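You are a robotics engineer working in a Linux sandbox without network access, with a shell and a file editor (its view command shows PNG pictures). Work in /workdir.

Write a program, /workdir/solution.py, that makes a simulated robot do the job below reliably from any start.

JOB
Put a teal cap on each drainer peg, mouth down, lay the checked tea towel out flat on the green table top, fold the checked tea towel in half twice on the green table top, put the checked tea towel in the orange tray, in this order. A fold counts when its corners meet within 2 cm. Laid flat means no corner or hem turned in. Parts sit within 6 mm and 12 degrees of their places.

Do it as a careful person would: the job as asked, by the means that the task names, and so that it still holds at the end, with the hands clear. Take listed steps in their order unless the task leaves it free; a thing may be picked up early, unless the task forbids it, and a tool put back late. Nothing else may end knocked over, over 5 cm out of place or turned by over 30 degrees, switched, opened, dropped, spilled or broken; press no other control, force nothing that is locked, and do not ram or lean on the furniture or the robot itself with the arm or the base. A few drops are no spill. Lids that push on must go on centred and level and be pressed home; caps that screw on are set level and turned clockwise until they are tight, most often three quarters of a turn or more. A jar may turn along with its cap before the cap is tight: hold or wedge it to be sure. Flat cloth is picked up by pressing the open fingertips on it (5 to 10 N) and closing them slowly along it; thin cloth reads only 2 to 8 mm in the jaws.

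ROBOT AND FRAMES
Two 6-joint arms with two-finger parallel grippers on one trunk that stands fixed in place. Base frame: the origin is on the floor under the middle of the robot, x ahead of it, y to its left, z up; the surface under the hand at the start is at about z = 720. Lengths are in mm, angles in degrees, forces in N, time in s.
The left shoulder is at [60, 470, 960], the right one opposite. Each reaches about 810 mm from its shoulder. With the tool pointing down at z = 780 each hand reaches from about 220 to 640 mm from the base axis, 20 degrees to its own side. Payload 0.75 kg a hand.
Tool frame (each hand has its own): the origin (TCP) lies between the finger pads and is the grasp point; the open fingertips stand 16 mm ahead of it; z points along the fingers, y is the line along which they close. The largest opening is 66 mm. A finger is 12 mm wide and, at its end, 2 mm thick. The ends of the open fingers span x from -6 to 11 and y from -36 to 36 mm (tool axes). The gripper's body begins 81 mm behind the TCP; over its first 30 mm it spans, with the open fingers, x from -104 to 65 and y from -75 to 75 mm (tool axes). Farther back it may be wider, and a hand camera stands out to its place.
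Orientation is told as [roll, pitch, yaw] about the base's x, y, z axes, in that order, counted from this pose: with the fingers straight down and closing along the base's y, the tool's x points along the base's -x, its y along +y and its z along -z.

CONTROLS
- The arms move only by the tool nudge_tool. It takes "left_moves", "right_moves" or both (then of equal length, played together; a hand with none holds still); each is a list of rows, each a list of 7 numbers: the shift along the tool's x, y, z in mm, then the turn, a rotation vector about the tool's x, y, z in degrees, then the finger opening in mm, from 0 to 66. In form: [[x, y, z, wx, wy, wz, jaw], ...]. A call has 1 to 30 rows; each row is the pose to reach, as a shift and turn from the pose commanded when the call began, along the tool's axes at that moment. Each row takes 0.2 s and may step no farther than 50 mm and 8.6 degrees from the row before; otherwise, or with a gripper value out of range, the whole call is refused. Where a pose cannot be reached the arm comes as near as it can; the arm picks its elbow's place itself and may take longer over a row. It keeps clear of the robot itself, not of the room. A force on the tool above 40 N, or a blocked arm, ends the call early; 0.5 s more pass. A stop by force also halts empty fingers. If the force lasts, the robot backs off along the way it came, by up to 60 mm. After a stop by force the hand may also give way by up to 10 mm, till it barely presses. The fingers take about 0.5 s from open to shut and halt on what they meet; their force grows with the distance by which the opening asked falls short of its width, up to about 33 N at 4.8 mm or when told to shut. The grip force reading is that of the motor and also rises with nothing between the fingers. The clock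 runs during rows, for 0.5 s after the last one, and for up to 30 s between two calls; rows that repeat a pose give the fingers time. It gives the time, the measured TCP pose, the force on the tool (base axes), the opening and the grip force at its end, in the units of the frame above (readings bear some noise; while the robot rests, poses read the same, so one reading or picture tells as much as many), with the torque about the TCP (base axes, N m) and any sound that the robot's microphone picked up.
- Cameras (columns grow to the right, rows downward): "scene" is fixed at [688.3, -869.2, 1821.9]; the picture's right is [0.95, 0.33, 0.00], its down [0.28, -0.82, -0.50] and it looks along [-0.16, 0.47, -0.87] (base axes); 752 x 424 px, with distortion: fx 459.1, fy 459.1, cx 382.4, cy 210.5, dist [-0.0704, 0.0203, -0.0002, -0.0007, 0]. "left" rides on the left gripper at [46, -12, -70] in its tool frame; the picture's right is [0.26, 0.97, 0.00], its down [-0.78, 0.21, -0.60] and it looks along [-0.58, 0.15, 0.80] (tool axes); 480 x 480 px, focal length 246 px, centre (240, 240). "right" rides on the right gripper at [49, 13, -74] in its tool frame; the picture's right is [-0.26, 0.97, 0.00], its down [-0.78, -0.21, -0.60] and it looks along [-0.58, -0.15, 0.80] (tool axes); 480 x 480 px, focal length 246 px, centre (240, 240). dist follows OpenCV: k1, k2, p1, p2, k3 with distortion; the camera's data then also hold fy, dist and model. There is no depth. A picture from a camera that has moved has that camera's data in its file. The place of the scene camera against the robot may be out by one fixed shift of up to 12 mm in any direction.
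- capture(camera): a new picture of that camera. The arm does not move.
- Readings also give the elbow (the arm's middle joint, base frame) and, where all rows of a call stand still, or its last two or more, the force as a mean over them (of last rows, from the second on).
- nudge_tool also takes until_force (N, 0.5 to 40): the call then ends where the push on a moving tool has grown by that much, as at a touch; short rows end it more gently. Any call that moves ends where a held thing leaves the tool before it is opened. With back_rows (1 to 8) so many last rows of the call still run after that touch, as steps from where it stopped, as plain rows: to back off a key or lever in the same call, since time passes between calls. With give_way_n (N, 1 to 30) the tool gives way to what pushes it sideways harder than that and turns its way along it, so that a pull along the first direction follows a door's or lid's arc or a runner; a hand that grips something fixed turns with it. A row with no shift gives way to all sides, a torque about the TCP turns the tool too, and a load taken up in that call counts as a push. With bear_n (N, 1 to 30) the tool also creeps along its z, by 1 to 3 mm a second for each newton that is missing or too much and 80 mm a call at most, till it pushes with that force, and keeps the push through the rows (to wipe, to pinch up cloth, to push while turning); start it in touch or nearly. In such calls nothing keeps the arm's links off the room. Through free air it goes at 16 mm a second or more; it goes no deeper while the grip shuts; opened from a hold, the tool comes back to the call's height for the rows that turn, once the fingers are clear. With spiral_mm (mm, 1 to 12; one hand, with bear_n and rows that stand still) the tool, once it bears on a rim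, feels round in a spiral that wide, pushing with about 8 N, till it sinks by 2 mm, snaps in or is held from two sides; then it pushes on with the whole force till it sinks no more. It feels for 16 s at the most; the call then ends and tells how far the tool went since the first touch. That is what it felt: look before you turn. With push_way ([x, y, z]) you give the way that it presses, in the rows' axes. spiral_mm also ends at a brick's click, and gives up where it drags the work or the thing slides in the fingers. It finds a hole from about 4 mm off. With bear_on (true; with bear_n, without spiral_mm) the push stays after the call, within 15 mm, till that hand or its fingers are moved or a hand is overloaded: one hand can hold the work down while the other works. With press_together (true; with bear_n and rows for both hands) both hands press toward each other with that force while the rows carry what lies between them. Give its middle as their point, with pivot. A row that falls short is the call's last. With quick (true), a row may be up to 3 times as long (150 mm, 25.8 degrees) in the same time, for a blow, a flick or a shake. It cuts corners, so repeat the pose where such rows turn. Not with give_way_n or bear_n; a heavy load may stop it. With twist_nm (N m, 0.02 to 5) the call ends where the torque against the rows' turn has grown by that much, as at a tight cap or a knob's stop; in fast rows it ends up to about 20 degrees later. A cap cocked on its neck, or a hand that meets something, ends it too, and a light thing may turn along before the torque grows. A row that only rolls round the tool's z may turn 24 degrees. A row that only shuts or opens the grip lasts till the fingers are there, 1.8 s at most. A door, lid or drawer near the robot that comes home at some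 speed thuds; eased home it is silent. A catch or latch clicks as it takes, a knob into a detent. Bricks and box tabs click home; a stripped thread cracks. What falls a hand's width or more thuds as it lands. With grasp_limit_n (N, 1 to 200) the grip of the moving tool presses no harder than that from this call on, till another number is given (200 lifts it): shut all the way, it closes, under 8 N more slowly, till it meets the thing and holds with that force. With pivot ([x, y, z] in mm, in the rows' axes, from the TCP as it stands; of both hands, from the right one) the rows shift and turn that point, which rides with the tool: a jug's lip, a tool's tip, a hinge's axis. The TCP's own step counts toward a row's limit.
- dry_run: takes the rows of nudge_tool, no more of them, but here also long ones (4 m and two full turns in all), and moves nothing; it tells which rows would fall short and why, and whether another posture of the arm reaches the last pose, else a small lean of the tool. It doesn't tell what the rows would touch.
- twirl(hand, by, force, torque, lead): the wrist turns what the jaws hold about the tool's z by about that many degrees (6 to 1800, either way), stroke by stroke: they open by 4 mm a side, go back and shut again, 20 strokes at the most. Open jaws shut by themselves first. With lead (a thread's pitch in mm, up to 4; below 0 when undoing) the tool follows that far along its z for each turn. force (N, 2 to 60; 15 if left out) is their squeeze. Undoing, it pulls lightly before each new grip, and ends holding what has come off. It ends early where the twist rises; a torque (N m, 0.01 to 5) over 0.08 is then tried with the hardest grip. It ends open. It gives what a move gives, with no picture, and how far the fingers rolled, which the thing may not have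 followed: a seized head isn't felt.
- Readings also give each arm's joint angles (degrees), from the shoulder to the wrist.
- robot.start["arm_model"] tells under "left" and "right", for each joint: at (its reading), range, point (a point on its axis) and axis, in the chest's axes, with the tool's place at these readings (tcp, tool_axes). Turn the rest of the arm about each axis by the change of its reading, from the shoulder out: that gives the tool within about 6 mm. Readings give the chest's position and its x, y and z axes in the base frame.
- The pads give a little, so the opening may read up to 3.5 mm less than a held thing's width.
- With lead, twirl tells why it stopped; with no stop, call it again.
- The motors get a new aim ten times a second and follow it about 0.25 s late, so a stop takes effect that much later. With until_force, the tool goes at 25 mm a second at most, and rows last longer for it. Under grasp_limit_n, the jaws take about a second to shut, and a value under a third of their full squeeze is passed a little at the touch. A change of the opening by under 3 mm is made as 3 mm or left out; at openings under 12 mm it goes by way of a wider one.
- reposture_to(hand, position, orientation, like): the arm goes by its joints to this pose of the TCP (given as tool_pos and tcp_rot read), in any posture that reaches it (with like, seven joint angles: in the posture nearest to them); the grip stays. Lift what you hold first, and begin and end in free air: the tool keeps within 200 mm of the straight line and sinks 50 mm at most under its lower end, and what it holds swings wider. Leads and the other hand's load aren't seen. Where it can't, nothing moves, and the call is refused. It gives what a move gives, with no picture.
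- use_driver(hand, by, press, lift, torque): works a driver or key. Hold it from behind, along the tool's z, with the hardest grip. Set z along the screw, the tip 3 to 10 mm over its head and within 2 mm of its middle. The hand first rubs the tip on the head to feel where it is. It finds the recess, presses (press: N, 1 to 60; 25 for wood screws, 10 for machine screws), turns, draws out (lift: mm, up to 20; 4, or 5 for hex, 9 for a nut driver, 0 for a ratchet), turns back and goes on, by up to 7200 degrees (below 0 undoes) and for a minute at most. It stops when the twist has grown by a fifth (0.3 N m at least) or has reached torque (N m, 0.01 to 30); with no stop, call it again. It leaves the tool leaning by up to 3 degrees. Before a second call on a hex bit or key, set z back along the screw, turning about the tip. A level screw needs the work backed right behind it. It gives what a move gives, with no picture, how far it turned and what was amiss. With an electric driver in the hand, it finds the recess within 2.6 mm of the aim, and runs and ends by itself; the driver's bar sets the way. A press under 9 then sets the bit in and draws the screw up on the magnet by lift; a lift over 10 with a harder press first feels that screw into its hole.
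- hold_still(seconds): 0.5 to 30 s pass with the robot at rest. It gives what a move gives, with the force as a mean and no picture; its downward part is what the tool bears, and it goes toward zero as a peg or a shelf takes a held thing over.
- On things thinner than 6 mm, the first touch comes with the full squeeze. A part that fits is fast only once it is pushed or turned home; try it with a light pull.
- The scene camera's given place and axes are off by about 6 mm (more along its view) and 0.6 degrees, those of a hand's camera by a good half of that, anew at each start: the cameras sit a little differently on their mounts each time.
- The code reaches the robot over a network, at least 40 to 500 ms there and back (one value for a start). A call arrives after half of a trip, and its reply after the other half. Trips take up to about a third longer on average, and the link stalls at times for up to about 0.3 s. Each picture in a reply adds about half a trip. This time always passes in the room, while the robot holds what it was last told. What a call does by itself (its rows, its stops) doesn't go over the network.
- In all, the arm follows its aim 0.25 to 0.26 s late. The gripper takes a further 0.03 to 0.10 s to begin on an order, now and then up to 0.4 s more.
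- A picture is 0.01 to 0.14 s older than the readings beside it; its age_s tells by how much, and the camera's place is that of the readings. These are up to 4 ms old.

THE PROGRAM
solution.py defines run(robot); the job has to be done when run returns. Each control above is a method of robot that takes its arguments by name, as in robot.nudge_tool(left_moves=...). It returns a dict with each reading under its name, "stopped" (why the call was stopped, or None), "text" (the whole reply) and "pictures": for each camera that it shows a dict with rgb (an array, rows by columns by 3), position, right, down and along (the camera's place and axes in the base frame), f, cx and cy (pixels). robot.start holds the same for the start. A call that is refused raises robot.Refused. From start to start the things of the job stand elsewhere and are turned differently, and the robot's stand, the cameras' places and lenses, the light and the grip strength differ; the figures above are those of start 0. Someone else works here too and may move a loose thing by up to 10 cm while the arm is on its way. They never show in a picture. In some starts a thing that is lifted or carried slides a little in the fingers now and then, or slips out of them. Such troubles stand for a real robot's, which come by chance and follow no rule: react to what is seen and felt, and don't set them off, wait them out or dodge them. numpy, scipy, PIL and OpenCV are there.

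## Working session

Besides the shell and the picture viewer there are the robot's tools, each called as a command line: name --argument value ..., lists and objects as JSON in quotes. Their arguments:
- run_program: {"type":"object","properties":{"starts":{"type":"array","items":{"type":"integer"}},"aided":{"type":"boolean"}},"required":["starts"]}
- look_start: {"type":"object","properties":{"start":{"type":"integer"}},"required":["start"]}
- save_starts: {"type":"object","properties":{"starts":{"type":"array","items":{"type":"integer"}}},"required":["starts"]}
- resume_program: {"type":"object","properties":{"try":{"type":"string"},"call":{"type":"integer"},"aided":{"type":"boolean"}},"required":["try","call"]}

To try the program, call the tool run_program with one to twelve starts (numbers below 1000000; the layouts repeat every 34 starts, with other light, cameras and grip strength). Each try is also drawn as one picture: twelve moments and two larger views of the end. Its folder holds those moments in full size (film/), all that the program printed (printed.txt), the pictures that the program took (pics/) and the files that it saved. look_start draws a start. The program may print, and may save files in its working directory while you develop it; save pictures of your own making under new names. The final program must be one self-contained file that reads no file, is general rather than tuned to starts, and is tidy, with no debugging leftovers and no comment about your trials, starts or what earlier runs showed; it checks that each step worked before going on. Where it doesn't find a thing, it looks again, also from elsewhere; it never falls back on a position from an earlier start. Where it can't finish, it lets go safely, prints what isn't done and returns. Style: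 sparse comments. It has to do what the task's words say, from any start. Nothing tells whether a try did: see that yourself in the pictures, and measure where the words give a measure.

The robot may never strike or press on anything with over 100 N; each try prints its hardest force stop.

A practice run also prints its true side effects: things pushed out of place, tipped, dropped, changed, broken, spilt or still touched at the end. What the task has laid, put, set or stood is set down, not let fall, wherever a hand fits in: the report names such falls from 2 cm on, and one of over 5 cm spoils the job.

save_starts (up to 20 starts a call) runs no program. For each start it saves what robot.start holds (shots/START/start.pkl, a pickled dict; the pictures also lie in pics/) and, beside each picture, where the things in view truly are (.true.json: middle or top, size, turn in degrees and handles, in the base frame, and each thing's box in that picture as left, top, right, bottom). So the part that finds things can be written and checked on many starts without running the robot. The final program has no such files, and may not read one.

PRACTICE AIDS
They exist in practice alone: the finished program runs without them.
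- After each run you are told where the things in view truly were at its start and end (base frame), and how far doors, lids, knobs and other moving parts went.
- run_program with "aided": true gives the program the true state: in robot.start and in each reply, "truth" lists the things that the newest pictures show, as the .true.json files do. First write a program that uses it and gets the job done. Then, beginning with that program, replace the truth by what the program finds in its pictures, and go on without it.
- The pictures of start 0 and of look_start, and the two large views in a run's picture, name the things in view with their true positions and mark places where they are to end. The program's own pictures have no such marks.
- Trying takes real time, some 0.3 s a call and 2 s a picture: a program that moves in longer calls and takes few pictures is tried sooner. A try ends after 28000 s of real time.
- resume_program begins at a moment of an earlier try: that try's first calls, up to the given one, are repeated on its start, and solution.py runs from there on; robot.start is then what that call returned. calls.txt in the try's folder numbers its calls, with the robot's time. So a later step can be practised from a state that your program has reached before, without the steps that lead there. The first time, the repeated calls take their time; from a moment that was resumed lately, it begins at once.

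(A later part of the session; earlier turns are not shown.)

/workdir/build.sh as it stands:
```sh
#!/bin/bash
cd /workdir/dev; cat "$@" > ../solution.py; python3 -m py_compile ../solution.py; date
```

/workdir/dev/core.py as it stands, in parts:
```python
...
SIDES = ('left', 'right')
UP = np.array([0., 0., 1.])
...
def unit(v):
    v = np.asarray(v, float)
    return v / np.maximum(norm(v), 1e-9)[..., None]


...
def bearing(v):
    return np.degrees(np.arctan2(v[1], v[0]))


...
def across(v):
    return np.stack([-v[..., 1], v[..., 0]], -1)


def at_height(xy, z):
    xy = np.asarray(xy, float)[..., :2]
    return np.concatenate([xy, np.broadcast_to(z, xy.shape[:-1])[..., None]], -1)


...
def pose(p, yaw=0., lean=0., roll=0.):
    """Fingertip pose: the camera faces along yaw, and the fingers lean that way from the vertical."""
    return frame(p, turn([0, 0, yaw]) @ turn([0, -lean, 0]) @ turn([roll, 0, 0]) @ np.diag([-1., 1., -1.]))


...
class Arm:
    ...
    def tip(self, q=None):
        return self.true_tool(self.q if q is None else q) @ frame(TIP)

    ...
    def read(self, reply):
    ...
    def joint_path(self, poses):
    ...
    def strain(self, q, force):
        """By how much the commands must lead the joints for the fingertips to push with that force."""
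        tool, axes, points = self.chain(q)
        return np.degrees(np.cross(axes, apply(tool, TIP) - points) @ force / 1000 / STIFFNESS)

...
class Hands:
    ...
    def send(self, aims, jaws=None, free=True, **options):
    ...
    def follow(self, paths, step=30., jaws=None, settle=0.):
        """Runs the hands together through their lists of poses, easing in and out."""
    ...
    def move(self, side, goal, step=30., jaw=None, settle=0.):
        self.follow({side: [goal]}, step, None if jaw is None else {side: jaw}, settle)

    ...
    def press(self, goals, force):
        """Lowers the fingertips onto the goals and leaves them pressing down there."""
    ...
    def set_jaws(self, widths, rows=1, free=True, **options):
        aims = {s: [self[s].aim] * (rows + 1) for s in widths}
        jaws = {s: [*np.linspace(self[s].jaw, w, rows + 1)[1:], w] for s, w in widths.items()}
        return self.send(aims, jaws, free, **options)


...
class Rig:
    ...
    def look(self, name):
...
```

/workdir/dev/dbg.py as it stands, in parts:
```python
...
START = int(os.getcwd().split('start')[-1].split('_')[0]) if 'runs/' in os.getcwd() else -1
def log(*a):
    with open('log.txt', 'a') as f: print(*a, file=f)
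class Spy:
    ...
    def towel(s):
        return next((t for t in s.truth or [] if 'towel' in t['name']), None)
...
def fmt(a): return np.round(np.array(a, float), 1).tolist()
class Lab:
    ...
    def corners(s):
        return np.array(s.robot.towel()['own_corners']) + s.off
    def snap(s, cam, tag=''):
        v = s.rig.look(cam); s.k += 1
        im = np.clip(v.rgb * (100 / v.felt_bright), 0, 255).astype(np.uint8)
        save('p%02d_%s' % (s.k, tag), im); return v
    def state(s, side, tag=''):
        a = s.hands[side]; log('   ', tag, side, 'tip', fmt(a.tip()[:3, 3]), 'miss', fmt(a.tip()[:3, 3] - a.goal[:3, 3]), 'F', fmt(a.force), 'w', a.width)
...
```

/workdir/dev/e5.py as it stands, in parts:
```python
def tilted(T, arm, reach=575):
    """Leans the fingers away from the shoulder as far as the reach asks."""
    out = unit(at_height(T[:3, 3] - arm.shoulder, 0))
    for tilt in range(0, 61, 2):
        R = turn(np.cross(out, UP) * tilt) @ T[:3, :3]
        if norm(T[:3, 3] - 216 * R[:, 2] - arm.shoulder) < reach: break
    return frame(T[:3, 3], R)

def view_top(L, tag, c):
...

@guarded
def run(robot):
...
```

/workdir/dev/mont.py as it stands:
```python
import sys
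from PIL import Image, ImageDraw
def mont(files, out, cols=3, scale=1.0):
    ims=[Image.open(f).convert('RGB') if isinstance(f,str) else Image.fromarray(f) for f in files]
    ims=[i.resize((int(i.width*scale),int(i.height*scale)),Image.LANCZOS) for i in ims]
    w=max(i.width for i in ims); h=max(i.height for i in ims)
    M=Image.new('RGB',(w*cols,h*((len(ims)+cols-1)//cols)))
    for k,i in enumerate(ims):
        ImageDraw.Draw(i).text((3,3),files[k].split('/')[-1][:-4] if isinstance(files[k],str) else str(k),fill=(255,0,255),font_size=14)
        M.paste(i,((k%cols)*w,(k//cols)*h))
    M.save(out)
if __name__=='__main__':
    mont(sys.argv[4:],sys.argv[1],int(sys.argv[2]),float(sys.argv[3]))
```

View /workdir/v/m7b.png

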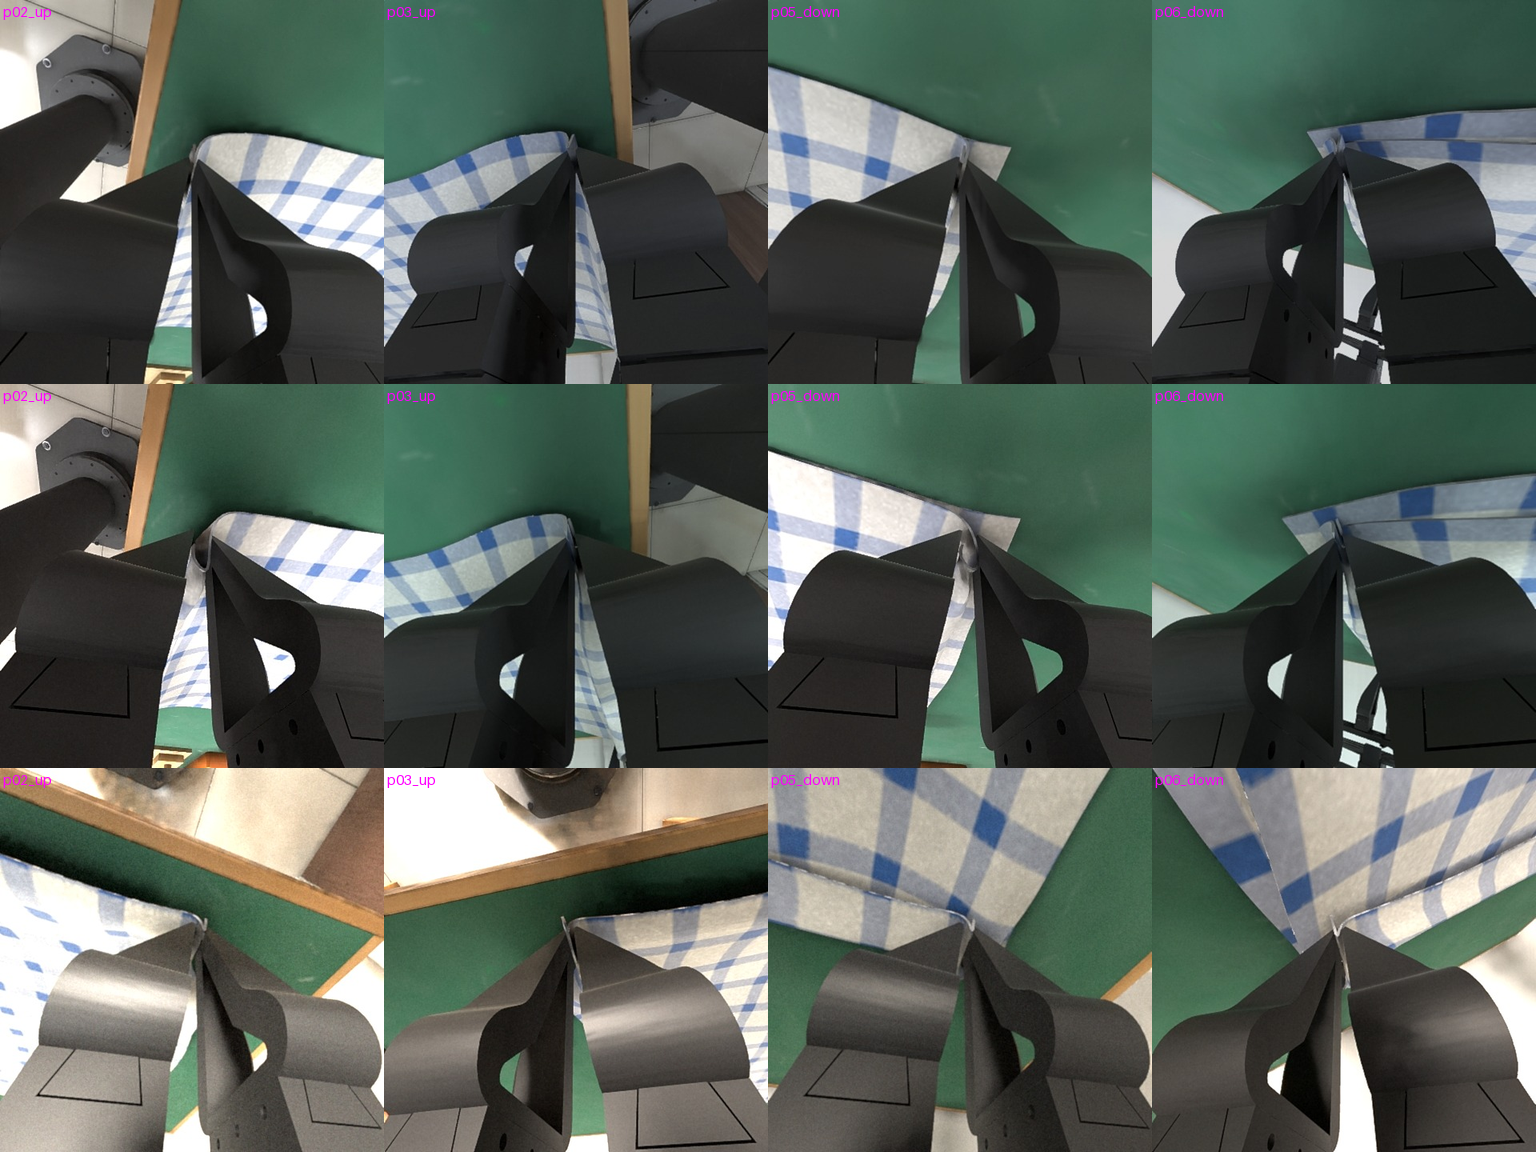

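```bash
cd /workdir
python3 - <<'E'
s=open('/workdir/dev/e5.py').read()
head=s[:s.index('@guarded')]
open('/workdir/dev/lab2.py','w').write(head)
E
cat > dev/e6.py <<'E'

@guarded
def run(robot):
    L = Lab(robot); H = L.hands
    L.rig.look('scene')
    C = L.corners()
    u = unit(C[1, :2] - C[0, :2] + C[2, :2] - C[3, :2]); v = across(u)
    a, b, w, shut, zr = [(18, 12, 50, 0, 735), (14, 12, 40, 0, 735), (11, 12, 32, 0, 735), (18, 35, 50, 0, 735), (18, 12, 50, 5, 735), (24, 12, 40, 0, 735)][(START // 34) % 6]
    log('variant', a, b, w, shut, zr)
    idx = {'right': 0, 'left': 3}; sg = {'right': 1, 'left': -1}
    P = {s: C[idx[s], :2] + a * u + sg[s] * b * v for s in SIDES}
    Y = {s: bearing(u) + sg[s] * 90 for s in SIDES}
    at = lambda s, p, z: tilted(pose(at_height(p, z), Y[s]), H[s])
    def rel(tag):
        L.rig.look('scene'); c = L.corners(); t = L.robot.towel()
        log(tag, 'R', fmt(c[0] - c[1]), 'L', fmt(c[3] - c[2]), 'bottom', fmt(c[1, :2]), fmt(c[2, :2]), 'top_z', t['top_z'])
        return c
    H.follow({s: [at(s, P[s], 820), at(s, P[s], 740)] for s in SIDES}, jaws={s: w for s in SIDES}, settle=1.2)
    H.press({s: at(s, P[s], 721.5) for s in SIDES}, 7)
    H.set_jaws({s: shut for s in SIDES}, 10, free=False)
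    log('shut', [H[s].width for s in SIDES])
    P = {s: P[s] + 2 * sg[s] * v for s in SIDES}
    H.follow({s: [at(s, P[s], 760), at(s, P[s], 720 + 240)] for s in SIDES}, 20)
    C = rel('high'); log('w', [H[s].width for s in SIDES])
    far = {'right': 1, 'left': 2}
    G = {s: C[far[s], :2] - (a + w / 2) * u + sg[s] * (b + 2) * v for s in SIDES}
    H.follow({s: [at(s, G[s] - 25 * u, 760), at(s, G[s], zr)] for s in SIDES}, 20, settle=2)
    rel('down')
    aims = {s: H[s].aims(H[s].joint_path([at(s, G[s] + t * 25 * u, zr) for t in np.r_[np.linspace(0, 1, 9)[1:], 1]])) for s in SIDES}
    H.send(aims, {s: [*np.linspace(shut, 50, 9)[1:], 50] for s in SIDES})
    rel('open')
    H.follow({s: [at(s, G[s] + 25 * u, 790)] for s in SIDES}, 12)
    C = rel('lifted')
    H.move('left', pose(at_height(C[2], 750) + [-10, 60, 0], -90, 35))
    L.snap('left', 'side')
    L.robot.hold_still(seconds=10)
    C = rel('waited')
    # pat
    Q = {s: C[idx[s], :2] - 12 * u + sg[s] * 10 * v for s in SIDES}
    H.follow({s: [at(s, Q[s], 790), at(s, Q[s], 745)] for s in SIDES}, jaws={s: 10 for s in SIDES}, settle=2)
    H.press({s: at(s, Q[s], 723) for s in SIDES}, 5)
    H.follow({s: [at(s, Q[s], 790)] for s in SIDES}, 12)
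    C = rel('patted')
    H.move('left', pose(at_height(C[2], 750) + [-10, 60, 0], -90, 35))
    L.snap('left', 'side')
    # slide
    Q = {s: C[idx[s], :2] - 45 * u + sg[s] * 25 * v for s in SIDES}
    H.follow({s: [at(s, Q[s], 790), at(s, Q[s], 745)] for s in SIDES}, jaws={s: 10 for s in SIDES}, settle=2)
    H.press({s: at(s, Q[s], 723) for s in SIDES}, 3)
    aims = {}
    for s in SIDES:
        qs = H[s].aims(H[s].joint_path([at(s, Q[s] + t * u, 723) for t in np.r_[np.linspace(0, 25, 7)[1:], 25]]))
        aims[s] = [q + H[s].strain(q, -3 * UP) for q in qs]
    H.send(aims, free=False)
    for s in SIDES: L.state(s, 'slid')
    H.follow({s: [at(s, H[s].tip()[:2, 3], 790)] for s in SIDES}, 12)
    C = rel('slid')
    view_top(L, 'fold1', L.corners().mean(0) - [115, 0, 0])
E
./build.sh core.py dbg.py lab2.py e6.py
```

```text
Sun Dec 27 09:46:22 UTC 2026
```

run_program --starts '[17,51,85,119,153,187]' --aided true

```text
start 17: the program ran to its end; ended at 107 s after 61 calls; force stops 0; side effects: none; picture: runs/008_start17/film.png
truly, at the start (base frame, mm): teal bottle cap middle [335.0, -518.0, 734.0], turned -90.0 degrees; teal bottle cap middle [325.0, -459.0, 734.0], turned -40.0 degrees; teal bottle cap middle [335.0, -400.0, 734.0], turned 10.0 degrees; teal bottle cap middle [325.0, -341.0, 734.0], turned 60.0 degrees; teal bottle cap middle [335.0, -282.0, 734.0], turned 110.0 degrees; checked tea towel middle [503.0, 141.0, 721.0], its own corners [[272.0, -33.0, 721.0], [734.0, -6.0, 722.0], [727.0, 310.0, 721.0], [265.0, 283.0, 721.0]], 100% lying open; green table top top [548.0, -200.0, 720.0], turned -90.0 degrees; orange tray top [613.0, -400.0, 724.0], turned 0.0 degrees; cap drainer middle [420.0, -400.0,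 746.0], turned 0.0 degrees; draining board middle [378.0, -400.0, 724.0], turned 0.0 degrees; folded yellow t-shirt middle [471.0, -688.0, 751.0], turned -89.0 degrees; orange tray middle [613.0, -400.0, 735.0], turned 0.0 degrees; folded yellow t-shirt middle [469.0, -685.0, 730.0], turned -91.0 degrees
truly, at the end (base frame, mm): teal bottle cap middle [335.0, -518.0, 734.0], turned -90.0 degrees; teal bottle cap middle [325.0, -459.0, 734.0], turned -40.0 degrees; teal bottle cap middle [335.0, -400.0, 734.0], turned 10.0 degrees; teal bottle cap middle [325.0, -341.0, 734.0], turned 60.0 degrees; teal bottle cap middle [335.0, -282.0, 734.0], turned 110.0 degrees; checked tea towel middle [480.0, 144.0, 722.0], its own corners [[606.0, -2.0, 737.0], [597.0, -4.0, 722.0], [578.0, 308.0, 721.0], [575.0, 298.0, 733.0]], 51% lying open; green table top top [548.0, -200.0, 720.0], turned -90.0 degrees; orange tray top [613.0, -400.0, 724.0], turned 0.0 degrees; cap drainer middle [420.0, -400.0, 746.0], turned 0.0 degrees

start 51: the program ran to its end; ended at 78 s after 43 calls; force stops 0; side effects: none; picture: runs/008_start51/film.png
truly, at the start (base frame, mm): teal bottle cap middle [335.0, -518.0, 734.0], turned -90.0 degrees; teal bottle cap middle [325.0, -459.0, 734.0], turned -40.0 degrees; teal bottle cap middle [335.0, -400.0, 734.0], turned 10.0 degrees; teal bottle cap middle [325.0, -341.0, 734.0], turned 60.0 degrees; teal bottle cap middle [335.0, -282.0, 734.0], turned 110.0 degrees; checked tea towel middle [503.0, 141.0, 721.0], its own corners [[272.0, -33.0, 721.0], [734.0, -6.0, 722.0], [727.0, 311.0, 721.0], [265.0, 283.0, 721.0]], 100% lying open; green table top top [548.0, -200.0, 720.0], turned -90.0 degrees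; orange tray top [613.0, -400.0, 724.0], turned 0.0 degrees; draining board middle [378.0, -400.0, 724.0], turned 0.0 degrees; cap drainer middle [420.0, -400.0, 746.0], turned 0.0 degrees; folded yellow t-shirt middle [471.0, -688.0, 751.0], turned -89.0 degrees; orange tray middle [613.0, -400.0, 735.0], turned 0.0 degrees; folded yellow t-shirt middle [469.0, -685.0, 730.0], turned -91.0 degrees
truly, at the end (base frame, mm): teal bottle cap middle [335.0, -518.0, 734.0], turned -90.0 degrees; teal bottle cap middle [325.0, -459.0, 734.0], turned -40.0 degrees; teal bottle cap middle [335.0, -400.0, 734.0], turned 10.0 degrees; teal bottle cap middle [325.0, -341.0, 734.0], turned 60.0 degrees; teal bottle cap middle [335.0, -282.0, 734.0], turned 110.0 degrees; checked tea towel middle [461.0, 161.0, 722.0], its own corners [[596.0, 20.0, 721.0], [579.0, 12.0, 722.0], [556.0, 328.0, 721.0], [544.0, 322.0, 738.0]], 53% lying open; green table top top [548.0, -200.0, 720.0], turned -90.0 degrees; orange tray top [613.0, -400.0, 724.0], turned 0.0 degrees; orange tray middle [613.0, -400.0, 735.0], turned 0.0 degrees

start 85: the program ran to its end; ended at 50 s after 29 calls; force stops 0; side effects: none; picture: runs/008_start85/film.png
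truly, at the start (base frame, mm): teal bottle cap middle [335.0, -518.0, 734.0], turned -90.0 degrees; teal bottle cap middle [325.0, -459.0, 734.0], turned -40.0 degrees; teal bottle cap middle [335.0, -400.0, 734.0], turned 10.0 degrees; teal bottle cap middle [325.0, -341.0, 734.0], turned 60.0 degrees; teal bottle cap middle [335.0, -282.0, 734.0], turned 110.0 degrees; checked tea towel middle [503.0, 141.0, 721.0], its own corners [[272.0, -33.0, 721.0], [734.0, -6.0, 722.0], [727.0, 311.0, 721.0], [265.0, 283.0, 721.0]], 100% lying open; green table top top [548.0, -200.0, 720.0], turned -90.0 degrees; orange tray top [613.0, -400.0, 724.0], turned 0.0 degrees; cap drainer middle [420.0, -400.0, 746.0], turned 0.0 degrees; draining board middle [378.0, -400.0, 724.0], turned 0.0 degrees; folded yellow t-shirt middle [471.0, -688.0, 751.0], turned -89.0 degrees; folded yellow t-shirt middle [469.0, -685.0, 730.0], turned -91.0 degrees; orange tray middle [613.0, -400.0, 735.0], turned 0.0 degrees
truly, at the end (base frame, mm): teal bottle cap middle [335.0, -518.0, 734.0], turned -90.0 degrees; teal bottle cap middle [325.0, -459.0, 734.0], turned -40.0 degrees; teal bottle cap middle [335.0, -400.0, 734.0], turned 10.0 degrees; teal bottle cap middle [325.0, -341.0, 734.0], turned 60.0 degrees; teal bottle cap middle [335.0, -282.0, 734.0], turned 110.0 degrees; checked tea towel middle [499.0, 139.0, 721.0], its own corners [[269.0, -36.0, 721.0], [729.0, -9.0, 722.0], [724.0, 307.0, 721.0], [266.0, 278.0, 721.0]], 100% lying open; green table top top [548.0, -200.0, 720.0], turned -90.0 degrees; orange tray top [613.0, -400.0, 724.0], turned 0.0 degrees

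start 119: the program ran to its end; ended at 112 s after 64 calls; force stops 0; side effects: none; picture: runs/008_start119/film.png
truly, at the start (base frame, mm): teal bottle cap middle [335.0, -518.0, 734.0], turned -90.0 degrees; teal bottle cap middle [325.0, -459.0, 734.0], turned -40.0 degrees; teal bottle cap middle [335.0, -400.0, 734.0], turned 10.0 degrees; teal bottle cap middle [325.0, -341.0, 734.0], turned 60.0 degrees; teal bottle cap middle [335.0, -282.0, 734.0], turned 110.0 degrees; checked tea towel middle [503.0, 141.0, 721.0], its own corners [[272.0, -33.0, 721.0], [734.0, -6.0, 722.0], [727.0, 311.0, 721.0], [265.0, 283.0, 721.0]], 100% lying open; green table top top [548.0, -200.0, 720.0], turned -90.0 degrees; orange tray top [613.0, -400.0, 724.0], turned 0.0 degrees; draining board middle [378.0, -400.0, 724.0], turned 0.0 degrees; cap drainer middle [420.0, -400.0, 746.0], turned 0.0 degrees
truly, at the end (base frame, mm): teal bottle cap middle [335.0, -518.0, 734.0], turned -90.0 degrees; teal bottle cap middle [325.0, -459.0, 734.0], turned -40.0 degrees; teal bottle cap middle [335.0, -400.0, 734.0], turned 10.0 degrees; teal bottle cap middle [325.0, -341.0, 734.0], turned 60.0 degrees; teal bottle cap middle [335.0, -282.0, 734.0], turned 110.0 degrees; checked tea towel middle [474.0, 149.0, 723.0], its own corners [[602.0, 2.0, 732.0], [590.0, -3.0, 721.0], [577.0, 312.0, 721.0], [570.0, 307.0, 728.0]], 53% lying open; green table top top [548.0, -200.0, 720.0], turned -90.0 degrees; orange tray top [613.0, -400.0, 724.0], turned 0.0 degrees

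start 153: the program ran to its end; ended at 65 s after 30 calls; force stops 0; side effects: none; picture: runs/008_start153/film.png
truly, at the start (base frame, mm): teal bottle cap middle [335.0, -518.0, 734.0], turned -90.0 degrees; teal bottle cap middle [325.0, -459.0, 734.0], turned -40.0 degrees; teal bottle cap middle [335.0, -400.0, 734.0], turned 10.0 degrees; teal bottle cap middle [325.0, -341.0, 734.0], turned 60.0 degrees; teal bottle cap middle [335.0, -282.0, 734.0], turned 110.0 degrees; checked tea towel middle [503.0, 141.0, 721.0], its own corners [[272.0, -33.0, 721.0], [734.0, -6.0, 722.0], [727.0, 311.0, 721.0], [265.0, 283.0, 721.0]], 100% lying open; green table top top [548.0, -200.0, 720.0], turned -90.0 degrees; orange tray top [613.0, -400.0, 724.0], turned 0.0 degrees; draining board middle [378.0, -400.0, 724.0], turned 0.0 degrees; cap drainer middle [420.0, -400.0, 746.0], turned 0.0 degrees; orange tray middle [613.0, -400.0, 735.0], turned 0.0 degrees
truly, at the end (base frame, mm): teal bottle cap middle [335.0, -518.0, 734.0], turned -90.0 degrees; teal bottle cap middle [325.0, -459.0, 734.0], turned -40.0 degrees; teal bottle cap middle [335.0, -400.0, 734.0], turned 10.0 degrees; teal bottle cap middle [325.0, -341.0, 734.0], turned 60.0 degrees; teal bottle cap middle [335.0, -282.0, 734.0], turned 110.0 degrees; checked tea towel middle [413.0, 189.0, 715.0], its own corners [[244.0, 24.0, 657.0], [638.0, 38.0, 722.0], [631.0, 354.0, 721.0], [230.0, 333.0, 657.0]], 90% lying open; green table top top [548.0, -200.0, 720.0], turned -90.0 degrees; orange tray top [613.0, -400.0, 724.0], turned 0.0 degrees

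start 187: the program ran to its end; ended at 81 s after 51 calls; force stops 0; side effects: tea towel is still touched; picture: runs/008_start187/film.png
truly, at the start (base frame, mm): teal bottle cap middle [335.0, -518.0, 734.0], turned -90.0 degrees; teal bottle cap middle [325.0, -459.0, 734.0], turned -40.0 degrees; teal bottle cap middle [335.0, -400.0, 734.0], turned 10.0 degrees; teal bottle cap middle [325.0, -341.0, 734.0], turned 60.0 degrees; teal bottle cap middle [335.0, -282.0, 734.0], turned 110.0 degrees; checked tea towel middle [503.0, 141.0, 721.0], its own corners [[272.0, -33.0, 721.0], [734.0, -6.0, 722.0], [727.0, 311.0, 721.0], [265.0, 283.0, 721.0]], 100% lying open; green table top top [548.0, -200.0, 720.0], turned -90.0 degrees; orange tray top [613.0, -400.0, 724.0], turned 0.0 degrees; draining board middle [378.0, -400.0, 724.0], turned 0.0 degrees; cap drainer middle [420.0, -400.0, 746.0], turned 0.0 degrees; folded yellow t-shirt middle [471.0, -688.0, 751.0], turned -89.0 degrees; folded yellow t-shirt middle [469.0, -685.0, 730.0], turned -91.0 degrees; orange tray middle [613.0, -400.0, 735.0], turned 0.0 degrees
truly, at the end (base frame, mm): teal bottle cap middle [335.0, -518.0, 734.0], turned -90.0 degrees; teal bottle cap middle [325.0, -459.0, 734.0], turned -40.0 degrees; teal bottle cap middle [335.0, -400.0, 734.0], turned 10.0 degrees; teal bottle cap middle [325.0, -341.0, 734.0], turned 60.0 degrees; teal bottle cap middle [335.0, -282.0, 734.0], turned 110.0 degrees; checked tea towel middle [462.0, 166.0, 722.0], its own corners [[577.0, 20.0, 736.0], [582.0, 11.0, 722.0], [571.0, 326.0, 721.0], [555.0, 322.0, 725.0]], 52% lying open; green table top top [548.0, -200.0, 720.0], turned -90.0 degrees;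 orange tray top [613.0, -400.0, 724.0], turned 0.0 degrees; orange tray middle [613.0, -400.0, 735.0], turned 0.0 degrees
```

```bash
cd /workdir; for s in 17 51 85 119 153 187; do echo == $s; grep -v '^fold1' runs/008_start$s/log.txt | cut -c1-260 | sed 's/\.0\b//g; s/ F \[[^]]*\]//'; done; python3 dev/mont.py v/m8.png 6 0.55 runs/008_start{17,51,85,119,153,187}/p01*.jpg runs/008_start{17,51,85,119,153,187}/p02*.jpg runs/008_start{17,51,85,119,153,187}/p03*.jpg
```

```text
== 17
variant 18 12 50 0 735
shut [2.3, 2.2]
high R [-284, -24, 236] L [-281, -28, 236] bottom [572.4, -13.1] [560.4, 302.9] top_z 973
w [2.3, 2.2]
down R [-43, -3, 5] L [-42, -10, 12] bottom [572.4, -13.1] [560.4, 302.9] top_z 750
open R [6, 3, 20] L [-9, -10, 15] bottom [572.4, -13.1] [560.4, 302.9] top_z 742
lifted R [6, 3, 20] L [-9, -10, 15] bottom [572.4, -13.1] [560.4, 302.9] top_z 742
waited R [6, 3, 20] L [-9, -10, 15] bottom [572.4, -13.1] [560.4, 302.9] top_z 742
patted R [9, 2, 15] L [-5, -10, 11] bottom [574.4, -11.1] [559.4, 303.9] top_z 739
    slid left tip [532.4, 265.3, 723.4] miss [21.4, -1.1, 0.4] w 10.3
    slid right tip [559.3, 20.8, 729.3] miss [22.3, 7.5, 6.3] w 10.3
slid R [9, 2, 15] L [-3, -10, 12] bottom [595.4, -7.1] [576.4, 304.9] top_z 739
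== 51
variant 14 12 40 0 735
shut [2.6, 2.1]
high R [-294, -38, 240] L [-280, -48, 235] bottom [576.2, 7.6] [552.2, 323.6] top_z 970
w [2.6, 2.1]
down R [-40, 1, 21] L [-37, -7, 12] bottom [576.2, 7.6] [553.2, 323.6] top_z 752
open R [16, 8, 1] L [-13, -6, 17] bottom [577.2, 9.6] [553.2, 323.6] top_z 739
lifted R [17, 8, -1] L [-12, -6, 17] bottom [576.2, 7.6] [553.2, 323.6] top_z 738
waited R [17, 8, -1] L [-12, -6, 17] bottom [576.2, 7.6] [553.2, 323.6] top_z 738
Traceback (most recent call last):
  File "solution.py", line 672, in run
    try: f(robot)
         ~^^^^^^^
  File "solution.py", line 734, in run
    H.press({s: at(s, Q[s], 723) for s in SIDES}, 5)
    ~~~~~~~^^^^^^^^^^^^^^^^^^^^^^^^^^^^^^^^^^^^^^^^^
  File "solution.py", line 297, in press
    aims[side] = arm.aims(arm.joint_path(way))
                          ~~~~~~~~~~~~~~^^^^^
  File "solution.py", line 203, in joint_path
    raise Trouble('the %s hand cannot reach %s' % (self.side, T[:3, 3].round()))
<run_path>.Trouble: the right hand cannot reach [581.  25. 732.]

== 85
variant 11 12 32 0 735
   !! 27 nudge_tool ['stopped in row 9 (left hand): the held thing left the tool; the commanded pose is now the measured one']
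shut [3.4, 2.2]
high R [-460, -27, -1] L [-458, -29, 0] bottom [725.9, -13] [720.9, 303] top_z 723
w [0, 0]
Traceback (most recent call last):
  File "solution.py", line 672, in run
    try: f(robot)
         ~^^^^^^^
  File "solution.py", line 720, in run
    H.follow({s: [at(s, G[s] - 25 * u, 760), at(s, G[s], zr)] for s in SIDES}, 20, settle=2)
    ~~~~~~~~^^^^^^^^^^^^^^^^^^^^^^^^^^^^^^^^^^^^^^^^^^^^^^^^^^^^^^^^^^^^^^^^^^^^^^^^^^^^^^^^
  File "solution.py", line 264, in follow
    aims[side] = self[side].aims(self[side].joint_path(poses))
                                 ~~~~~~~~~~~~~~~~~~~~~^^^^^^^
  File "solution.py", line 203, in joint_path
    raise Trouble('the %s hand cannot reach %s' % (self.side, T[:3, 3].round()))
<run_path>.Trouble: the right hand cannot reach [660.  -3. 766.]

== 119
variant 18 35 50 0 735
shut [2.7, 2.7]
high R [-290, -25, 237] L [-295, -40, 238] bottom [566.6, -8.9] [554.6, 308.1] top_z 973
w [2.7, 2.7]
down R [-51, -3, 4] L [-60, -15, 14] bottom [567.6, -6.9] [554.6, 308.1] top_z 750
open R [11, 5, 12] L [-12, -6, 14] bottom [568.6, -5.9] [554.6, 308.1] top_z 739
lifted R [11, 5, 12] L [-12, -6, 14] bottom [566.6, -8.9] [554.6, 308.1] top_z 739
waited R [11, 5, 12] L [-12, -6, 14] bottom [566.6, -8.9] [554.6, 308.1] top_z 739
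patted R [12, 5, 11] L [-7, -5, 6] bottom [566.6, -8.9] [554.6, 307.1] top_z 739
    slid left tip [526.8, 274.1, 723.4] miss [22.6, -0.4, 0.4] w 10.3
    slid right tip [554, 24, 728.7] miss [21.8, 5.5, 5.7] w 9.5
slid R [12, 5, 11] L [-7, -5, 7] bottom [586.6, -6.9] [573.6, 308.1] top_z 739
== 153
variant 18 12 50 5 735
   !! 28 nudge_tool ['stopped in row 11 (left hand): the held thing left the tool; the commanded pose is now the measured one']
shut [4.8, 5.1]
high R [-402, -14, -64] L [-408, -22, -64] bottom [636, 34.1] [629, 350.1] top_z 725
w [4.6, 5.1]
Traceback (most recent call last):
  File "solution.py", line 672, in run
    try: f(robot)
         ~^^^^^^^
  File "solution.py", line 720, in run
    H.follow({s: [at(s, G[s] - 25 * u, 760), at(s, G[s], zr)] for s in SIDES}, 20, settle=2)
    ~~~~~~~~^^^^^^^^^^^^^^^^^^^^^^^^^^^^^^^^^^^^^^^^^^^^^^^^^^^^^^^^^^^^^^^^^^^^^^^^^^^^^^^^
  File "solution.py", line 264, in follow
    aims[side] = self[side].aims(self[side].joint_path(poses))
                                 ~~~~~~~~~~~~~~~~~~~~~^^^^^^^
  File "solution.py", line 203, in joint_path
    raise Trouble('the %s hand cannot reach %s' % (self.side, T[:3, 3].round()))
<run_path>.Trouble: the right hand cannot reach [585.  45. 742.]

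== 187
variant 24 12 40 0 735
   !! 27 nudge_tool ['stopped in row 3 (left hand): the held thing left the tool; the commanded pose is now the measured one']
shut [27.3, 28.6]
high R [-291, -44, 230] L [-287, -55, 227] bottom [584.1, 10.4] [555.1, 324.4] top_z 971
w [2.4, 1.6]
down R [-36, 2, 7] L [-70, -18, 7] bottom [580.1, 8.4] [567.1, 324.4] top_z 748
open R [-7, 11, 16] L [-17, -5, 13] bottom [581.1, 9.4] [567.1, 324.4] top_z 738
lifted R [-6, 9, 14] L [-18, -5, 14] bottom [580.1, 8.4] [568.1, 324.4] top_z 737
waited R [-6, 9, 14] L [-18, -5, 14] bottom [580.1, 8.4] [568.1, 324.4] top_z 737
patted R [-5, 9, 14] L [-16, -4, 3] bottom [579.1, 7.4] [569.1, 323.4] top_z 737
Traceback (most recent call last):
  File "solution.py", line 672, in run
    try: f(robot)
         ~^^^^^^^
  File "solution.py", line 745, in run
    qs = H[s].aims(H[s].joint_path([at(s, Q[s] + t * u, 723) for t in np.r_[np.linspace(0, 25, 7)[1:], 25]]))
                   ~~~~~~~~~~~~~~~^^^^^^^^^^^^^^^^^^^^^^^^^^^^^^^^^^^^^^^^^^^^^^^^^^^^^^^^^^^^^^^^^^^^^^^^^^
  File "solution.py", line 203, in joint_path
    raise Trouble('the %s hand cannot reach %s' % (self.side, T[:3, 3].round()))
<run_path>.Trouble: the right hand cannot reach [553.  40. 723.]
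Traceback (most recent call last):
  File "/workdir/dev/mont.py", line 13, in <module>
    mont(sys.argv[4:],sys.argv[1],int(sys.argv[2]),float(sys.argv[3]))
    ~~~~^^^^^^^^^^^^^^^^^^^^^^^^^^^^^^^^^^^^^^^^^^^^^^^^^^^^^^^^^^^^^^
  File "/workdir/dev/mont.py", line 4, in mont
    ims=[Image.open(f).convert('RGB') if isinstance(f,str) else Image.fromarray(f) for f in files]
         ~~~~~~~~~~^^^
FileNotFoundError: [Errno 2] No such file or directory: 'runs/008_start85/p01*.jpg'
```

View /workdir/v/m8.png

```text
The path /workdir/v/m8.png does not exist. Please provide a valid path.
```

```bash
cd /workdir && python3 dev/mont.py v/m8.png 4 0.8 runs/008_start{17,119}/p0[123]*.jpg runs/008_start{51,187}/p01*.jpg; grep -h -n "left the tool" runs/008_start*/calls.txt | head; python3 - <<'E'
import pickle
def load(p):
    f=open(p,'rb'); R=[]
    while 1:
        try: R.append(pickle.load(f))
        except EOFError: return R
for s in (85,187):
    R=load(f'runs/008_start{s}/rec.pkl')
    for n,(name,kw,q) in enumerate(R):
        if q.get('stopped'): print(s,n,q['text'][:900]); print(R[n-1][2]['text'][:300])
E
```

```text
85 27 time_s: 46.0
left_tool_pos: [278.5, 257.3, 737.2]
left_tcp_rot: [2.0, 0.4, -92.0]
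left_ft_force: [-0.7, 0.8, 2.1]
left_mean force: [-1.54, 3.2, 12.27]
left_moment: [-0.09, -0.11, 0.04]
left_width: 3.4
left_gripper_force: 0.0
left_joint angles: [45.3, 24.0, 0.0, 131.5, -4.2, 23.4, -42.9]
left_elbow: [183.9, 343.9, 1210.0]
right_tool_pos: [283.5, -15.1, 736.8]
right_tcp_rot: [1.0, -1.7, 89.6]
right_ft_force: [1.7, 4.1, 1.3]
right_mean force: [-1.63, -4.14, 4.8]
right_moment: [-0.19, 0.0, 0.0]
right_width: 2.2
right_gripper_force: 0.0
right_joint angles: [63.2, 48.0, 0.0, 78.8, 2.1, 52.1, -27.7]
right_elbow: [178.9, -235.0, 1116.0]
left joints allow a turn about the tool's z of: [50.0, -220.0]
right joints allow a turn about the tool's z of: [200.0, -140.0]
chest position: [-0.1, -0.1, 960.0]
chest axes: [[1.0, 0.0, 0.0001], [0.0, 1.0, 0.0001], [-0.0001, -0.0001, 1.0]]
stopped in row 9 (lef
time_s: 42.4
left_tool_pos: [277.1, 258.7, 736.9]
left_tcp_rot: [1.7, 0.4, -91.5]
left_ft_force: [-3.7, 4.0, 15.5]
left_moment: [0.1, -0.28, 0.11]
left_width: 31.8
left_gripper_force: 0.0
left_joint angles: [45.2, 24.0, 0.0, 131.7, -3.7, 23.4, -43.0]
left_elbow: [184.1, 344.9, 1209.7]
right_tool_pos
187 27 time_s: 38.5
left_tool_pos: [293.2, 258.5, 737.1]
left_tcp_rot: [2.0, 0.1, -92.6]
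left_ft_force: [0.1, -0.4, 4.4]
left_mean force: [-4.0, 4.18, 18.2]
left_moment: [0.14, 0.12, 0.08]
left_width: 27.3
left_gripper_force: 1.7
left_joint angles: [43.1, 24.9, 0.0, 129.5, -3.5, 24.3, -46.4]
left_elbow: [192.0, 346.9, 1206.8]
right_tool_pos: [298.9, -16.5, 736.8]
right_tcp_rot: [0.7, -1.7, 90.3]
right_ft_force: [-0.5, 0.0, 1.0]
right_mean force: [-2.58, -3.87, 4.46]
right_moment: [0.13, 0.0, -0.04]
right_width: 28.6
right_gripper_force: 0.8
right_joint angles: [61.7, 49.0, 0.0, 76.9, 1.8, 53.1, -29.7]
right_elbow: [186.0, -236.0, 1111.8]
left joints allow a turn about the tool's z of: [130.0, -220.0]
right joints allow a turn about the tool's z of: [200.0, -140.0]
chest position: [-0.2, 0.3, 960.1]
chest axes: [[1.0, 0.0, 0.0001], [0.0, 1.0, 0.0], [-0.0001, 0.0, 1.0]]
stopped in row 3 (left han
time_s: 36.3
left_tool_pos: [292.6, 259.9, 737.2]
left_tcp_rot: [1.9, 0.4, -92.5]
left_ft_force: [-3.4, 3.9, 18.6]
left_moment: [0.27, 0.41, -0.02]
left_width: 40.2
left_gripper_force: 0.0
left_joint angles: [43.1, 24.8, 0.0, 129.6, -3.8, 24.4, -46.0]
left_elbow: [190.9, 346.9, 1207.1]
right_tool_po
```

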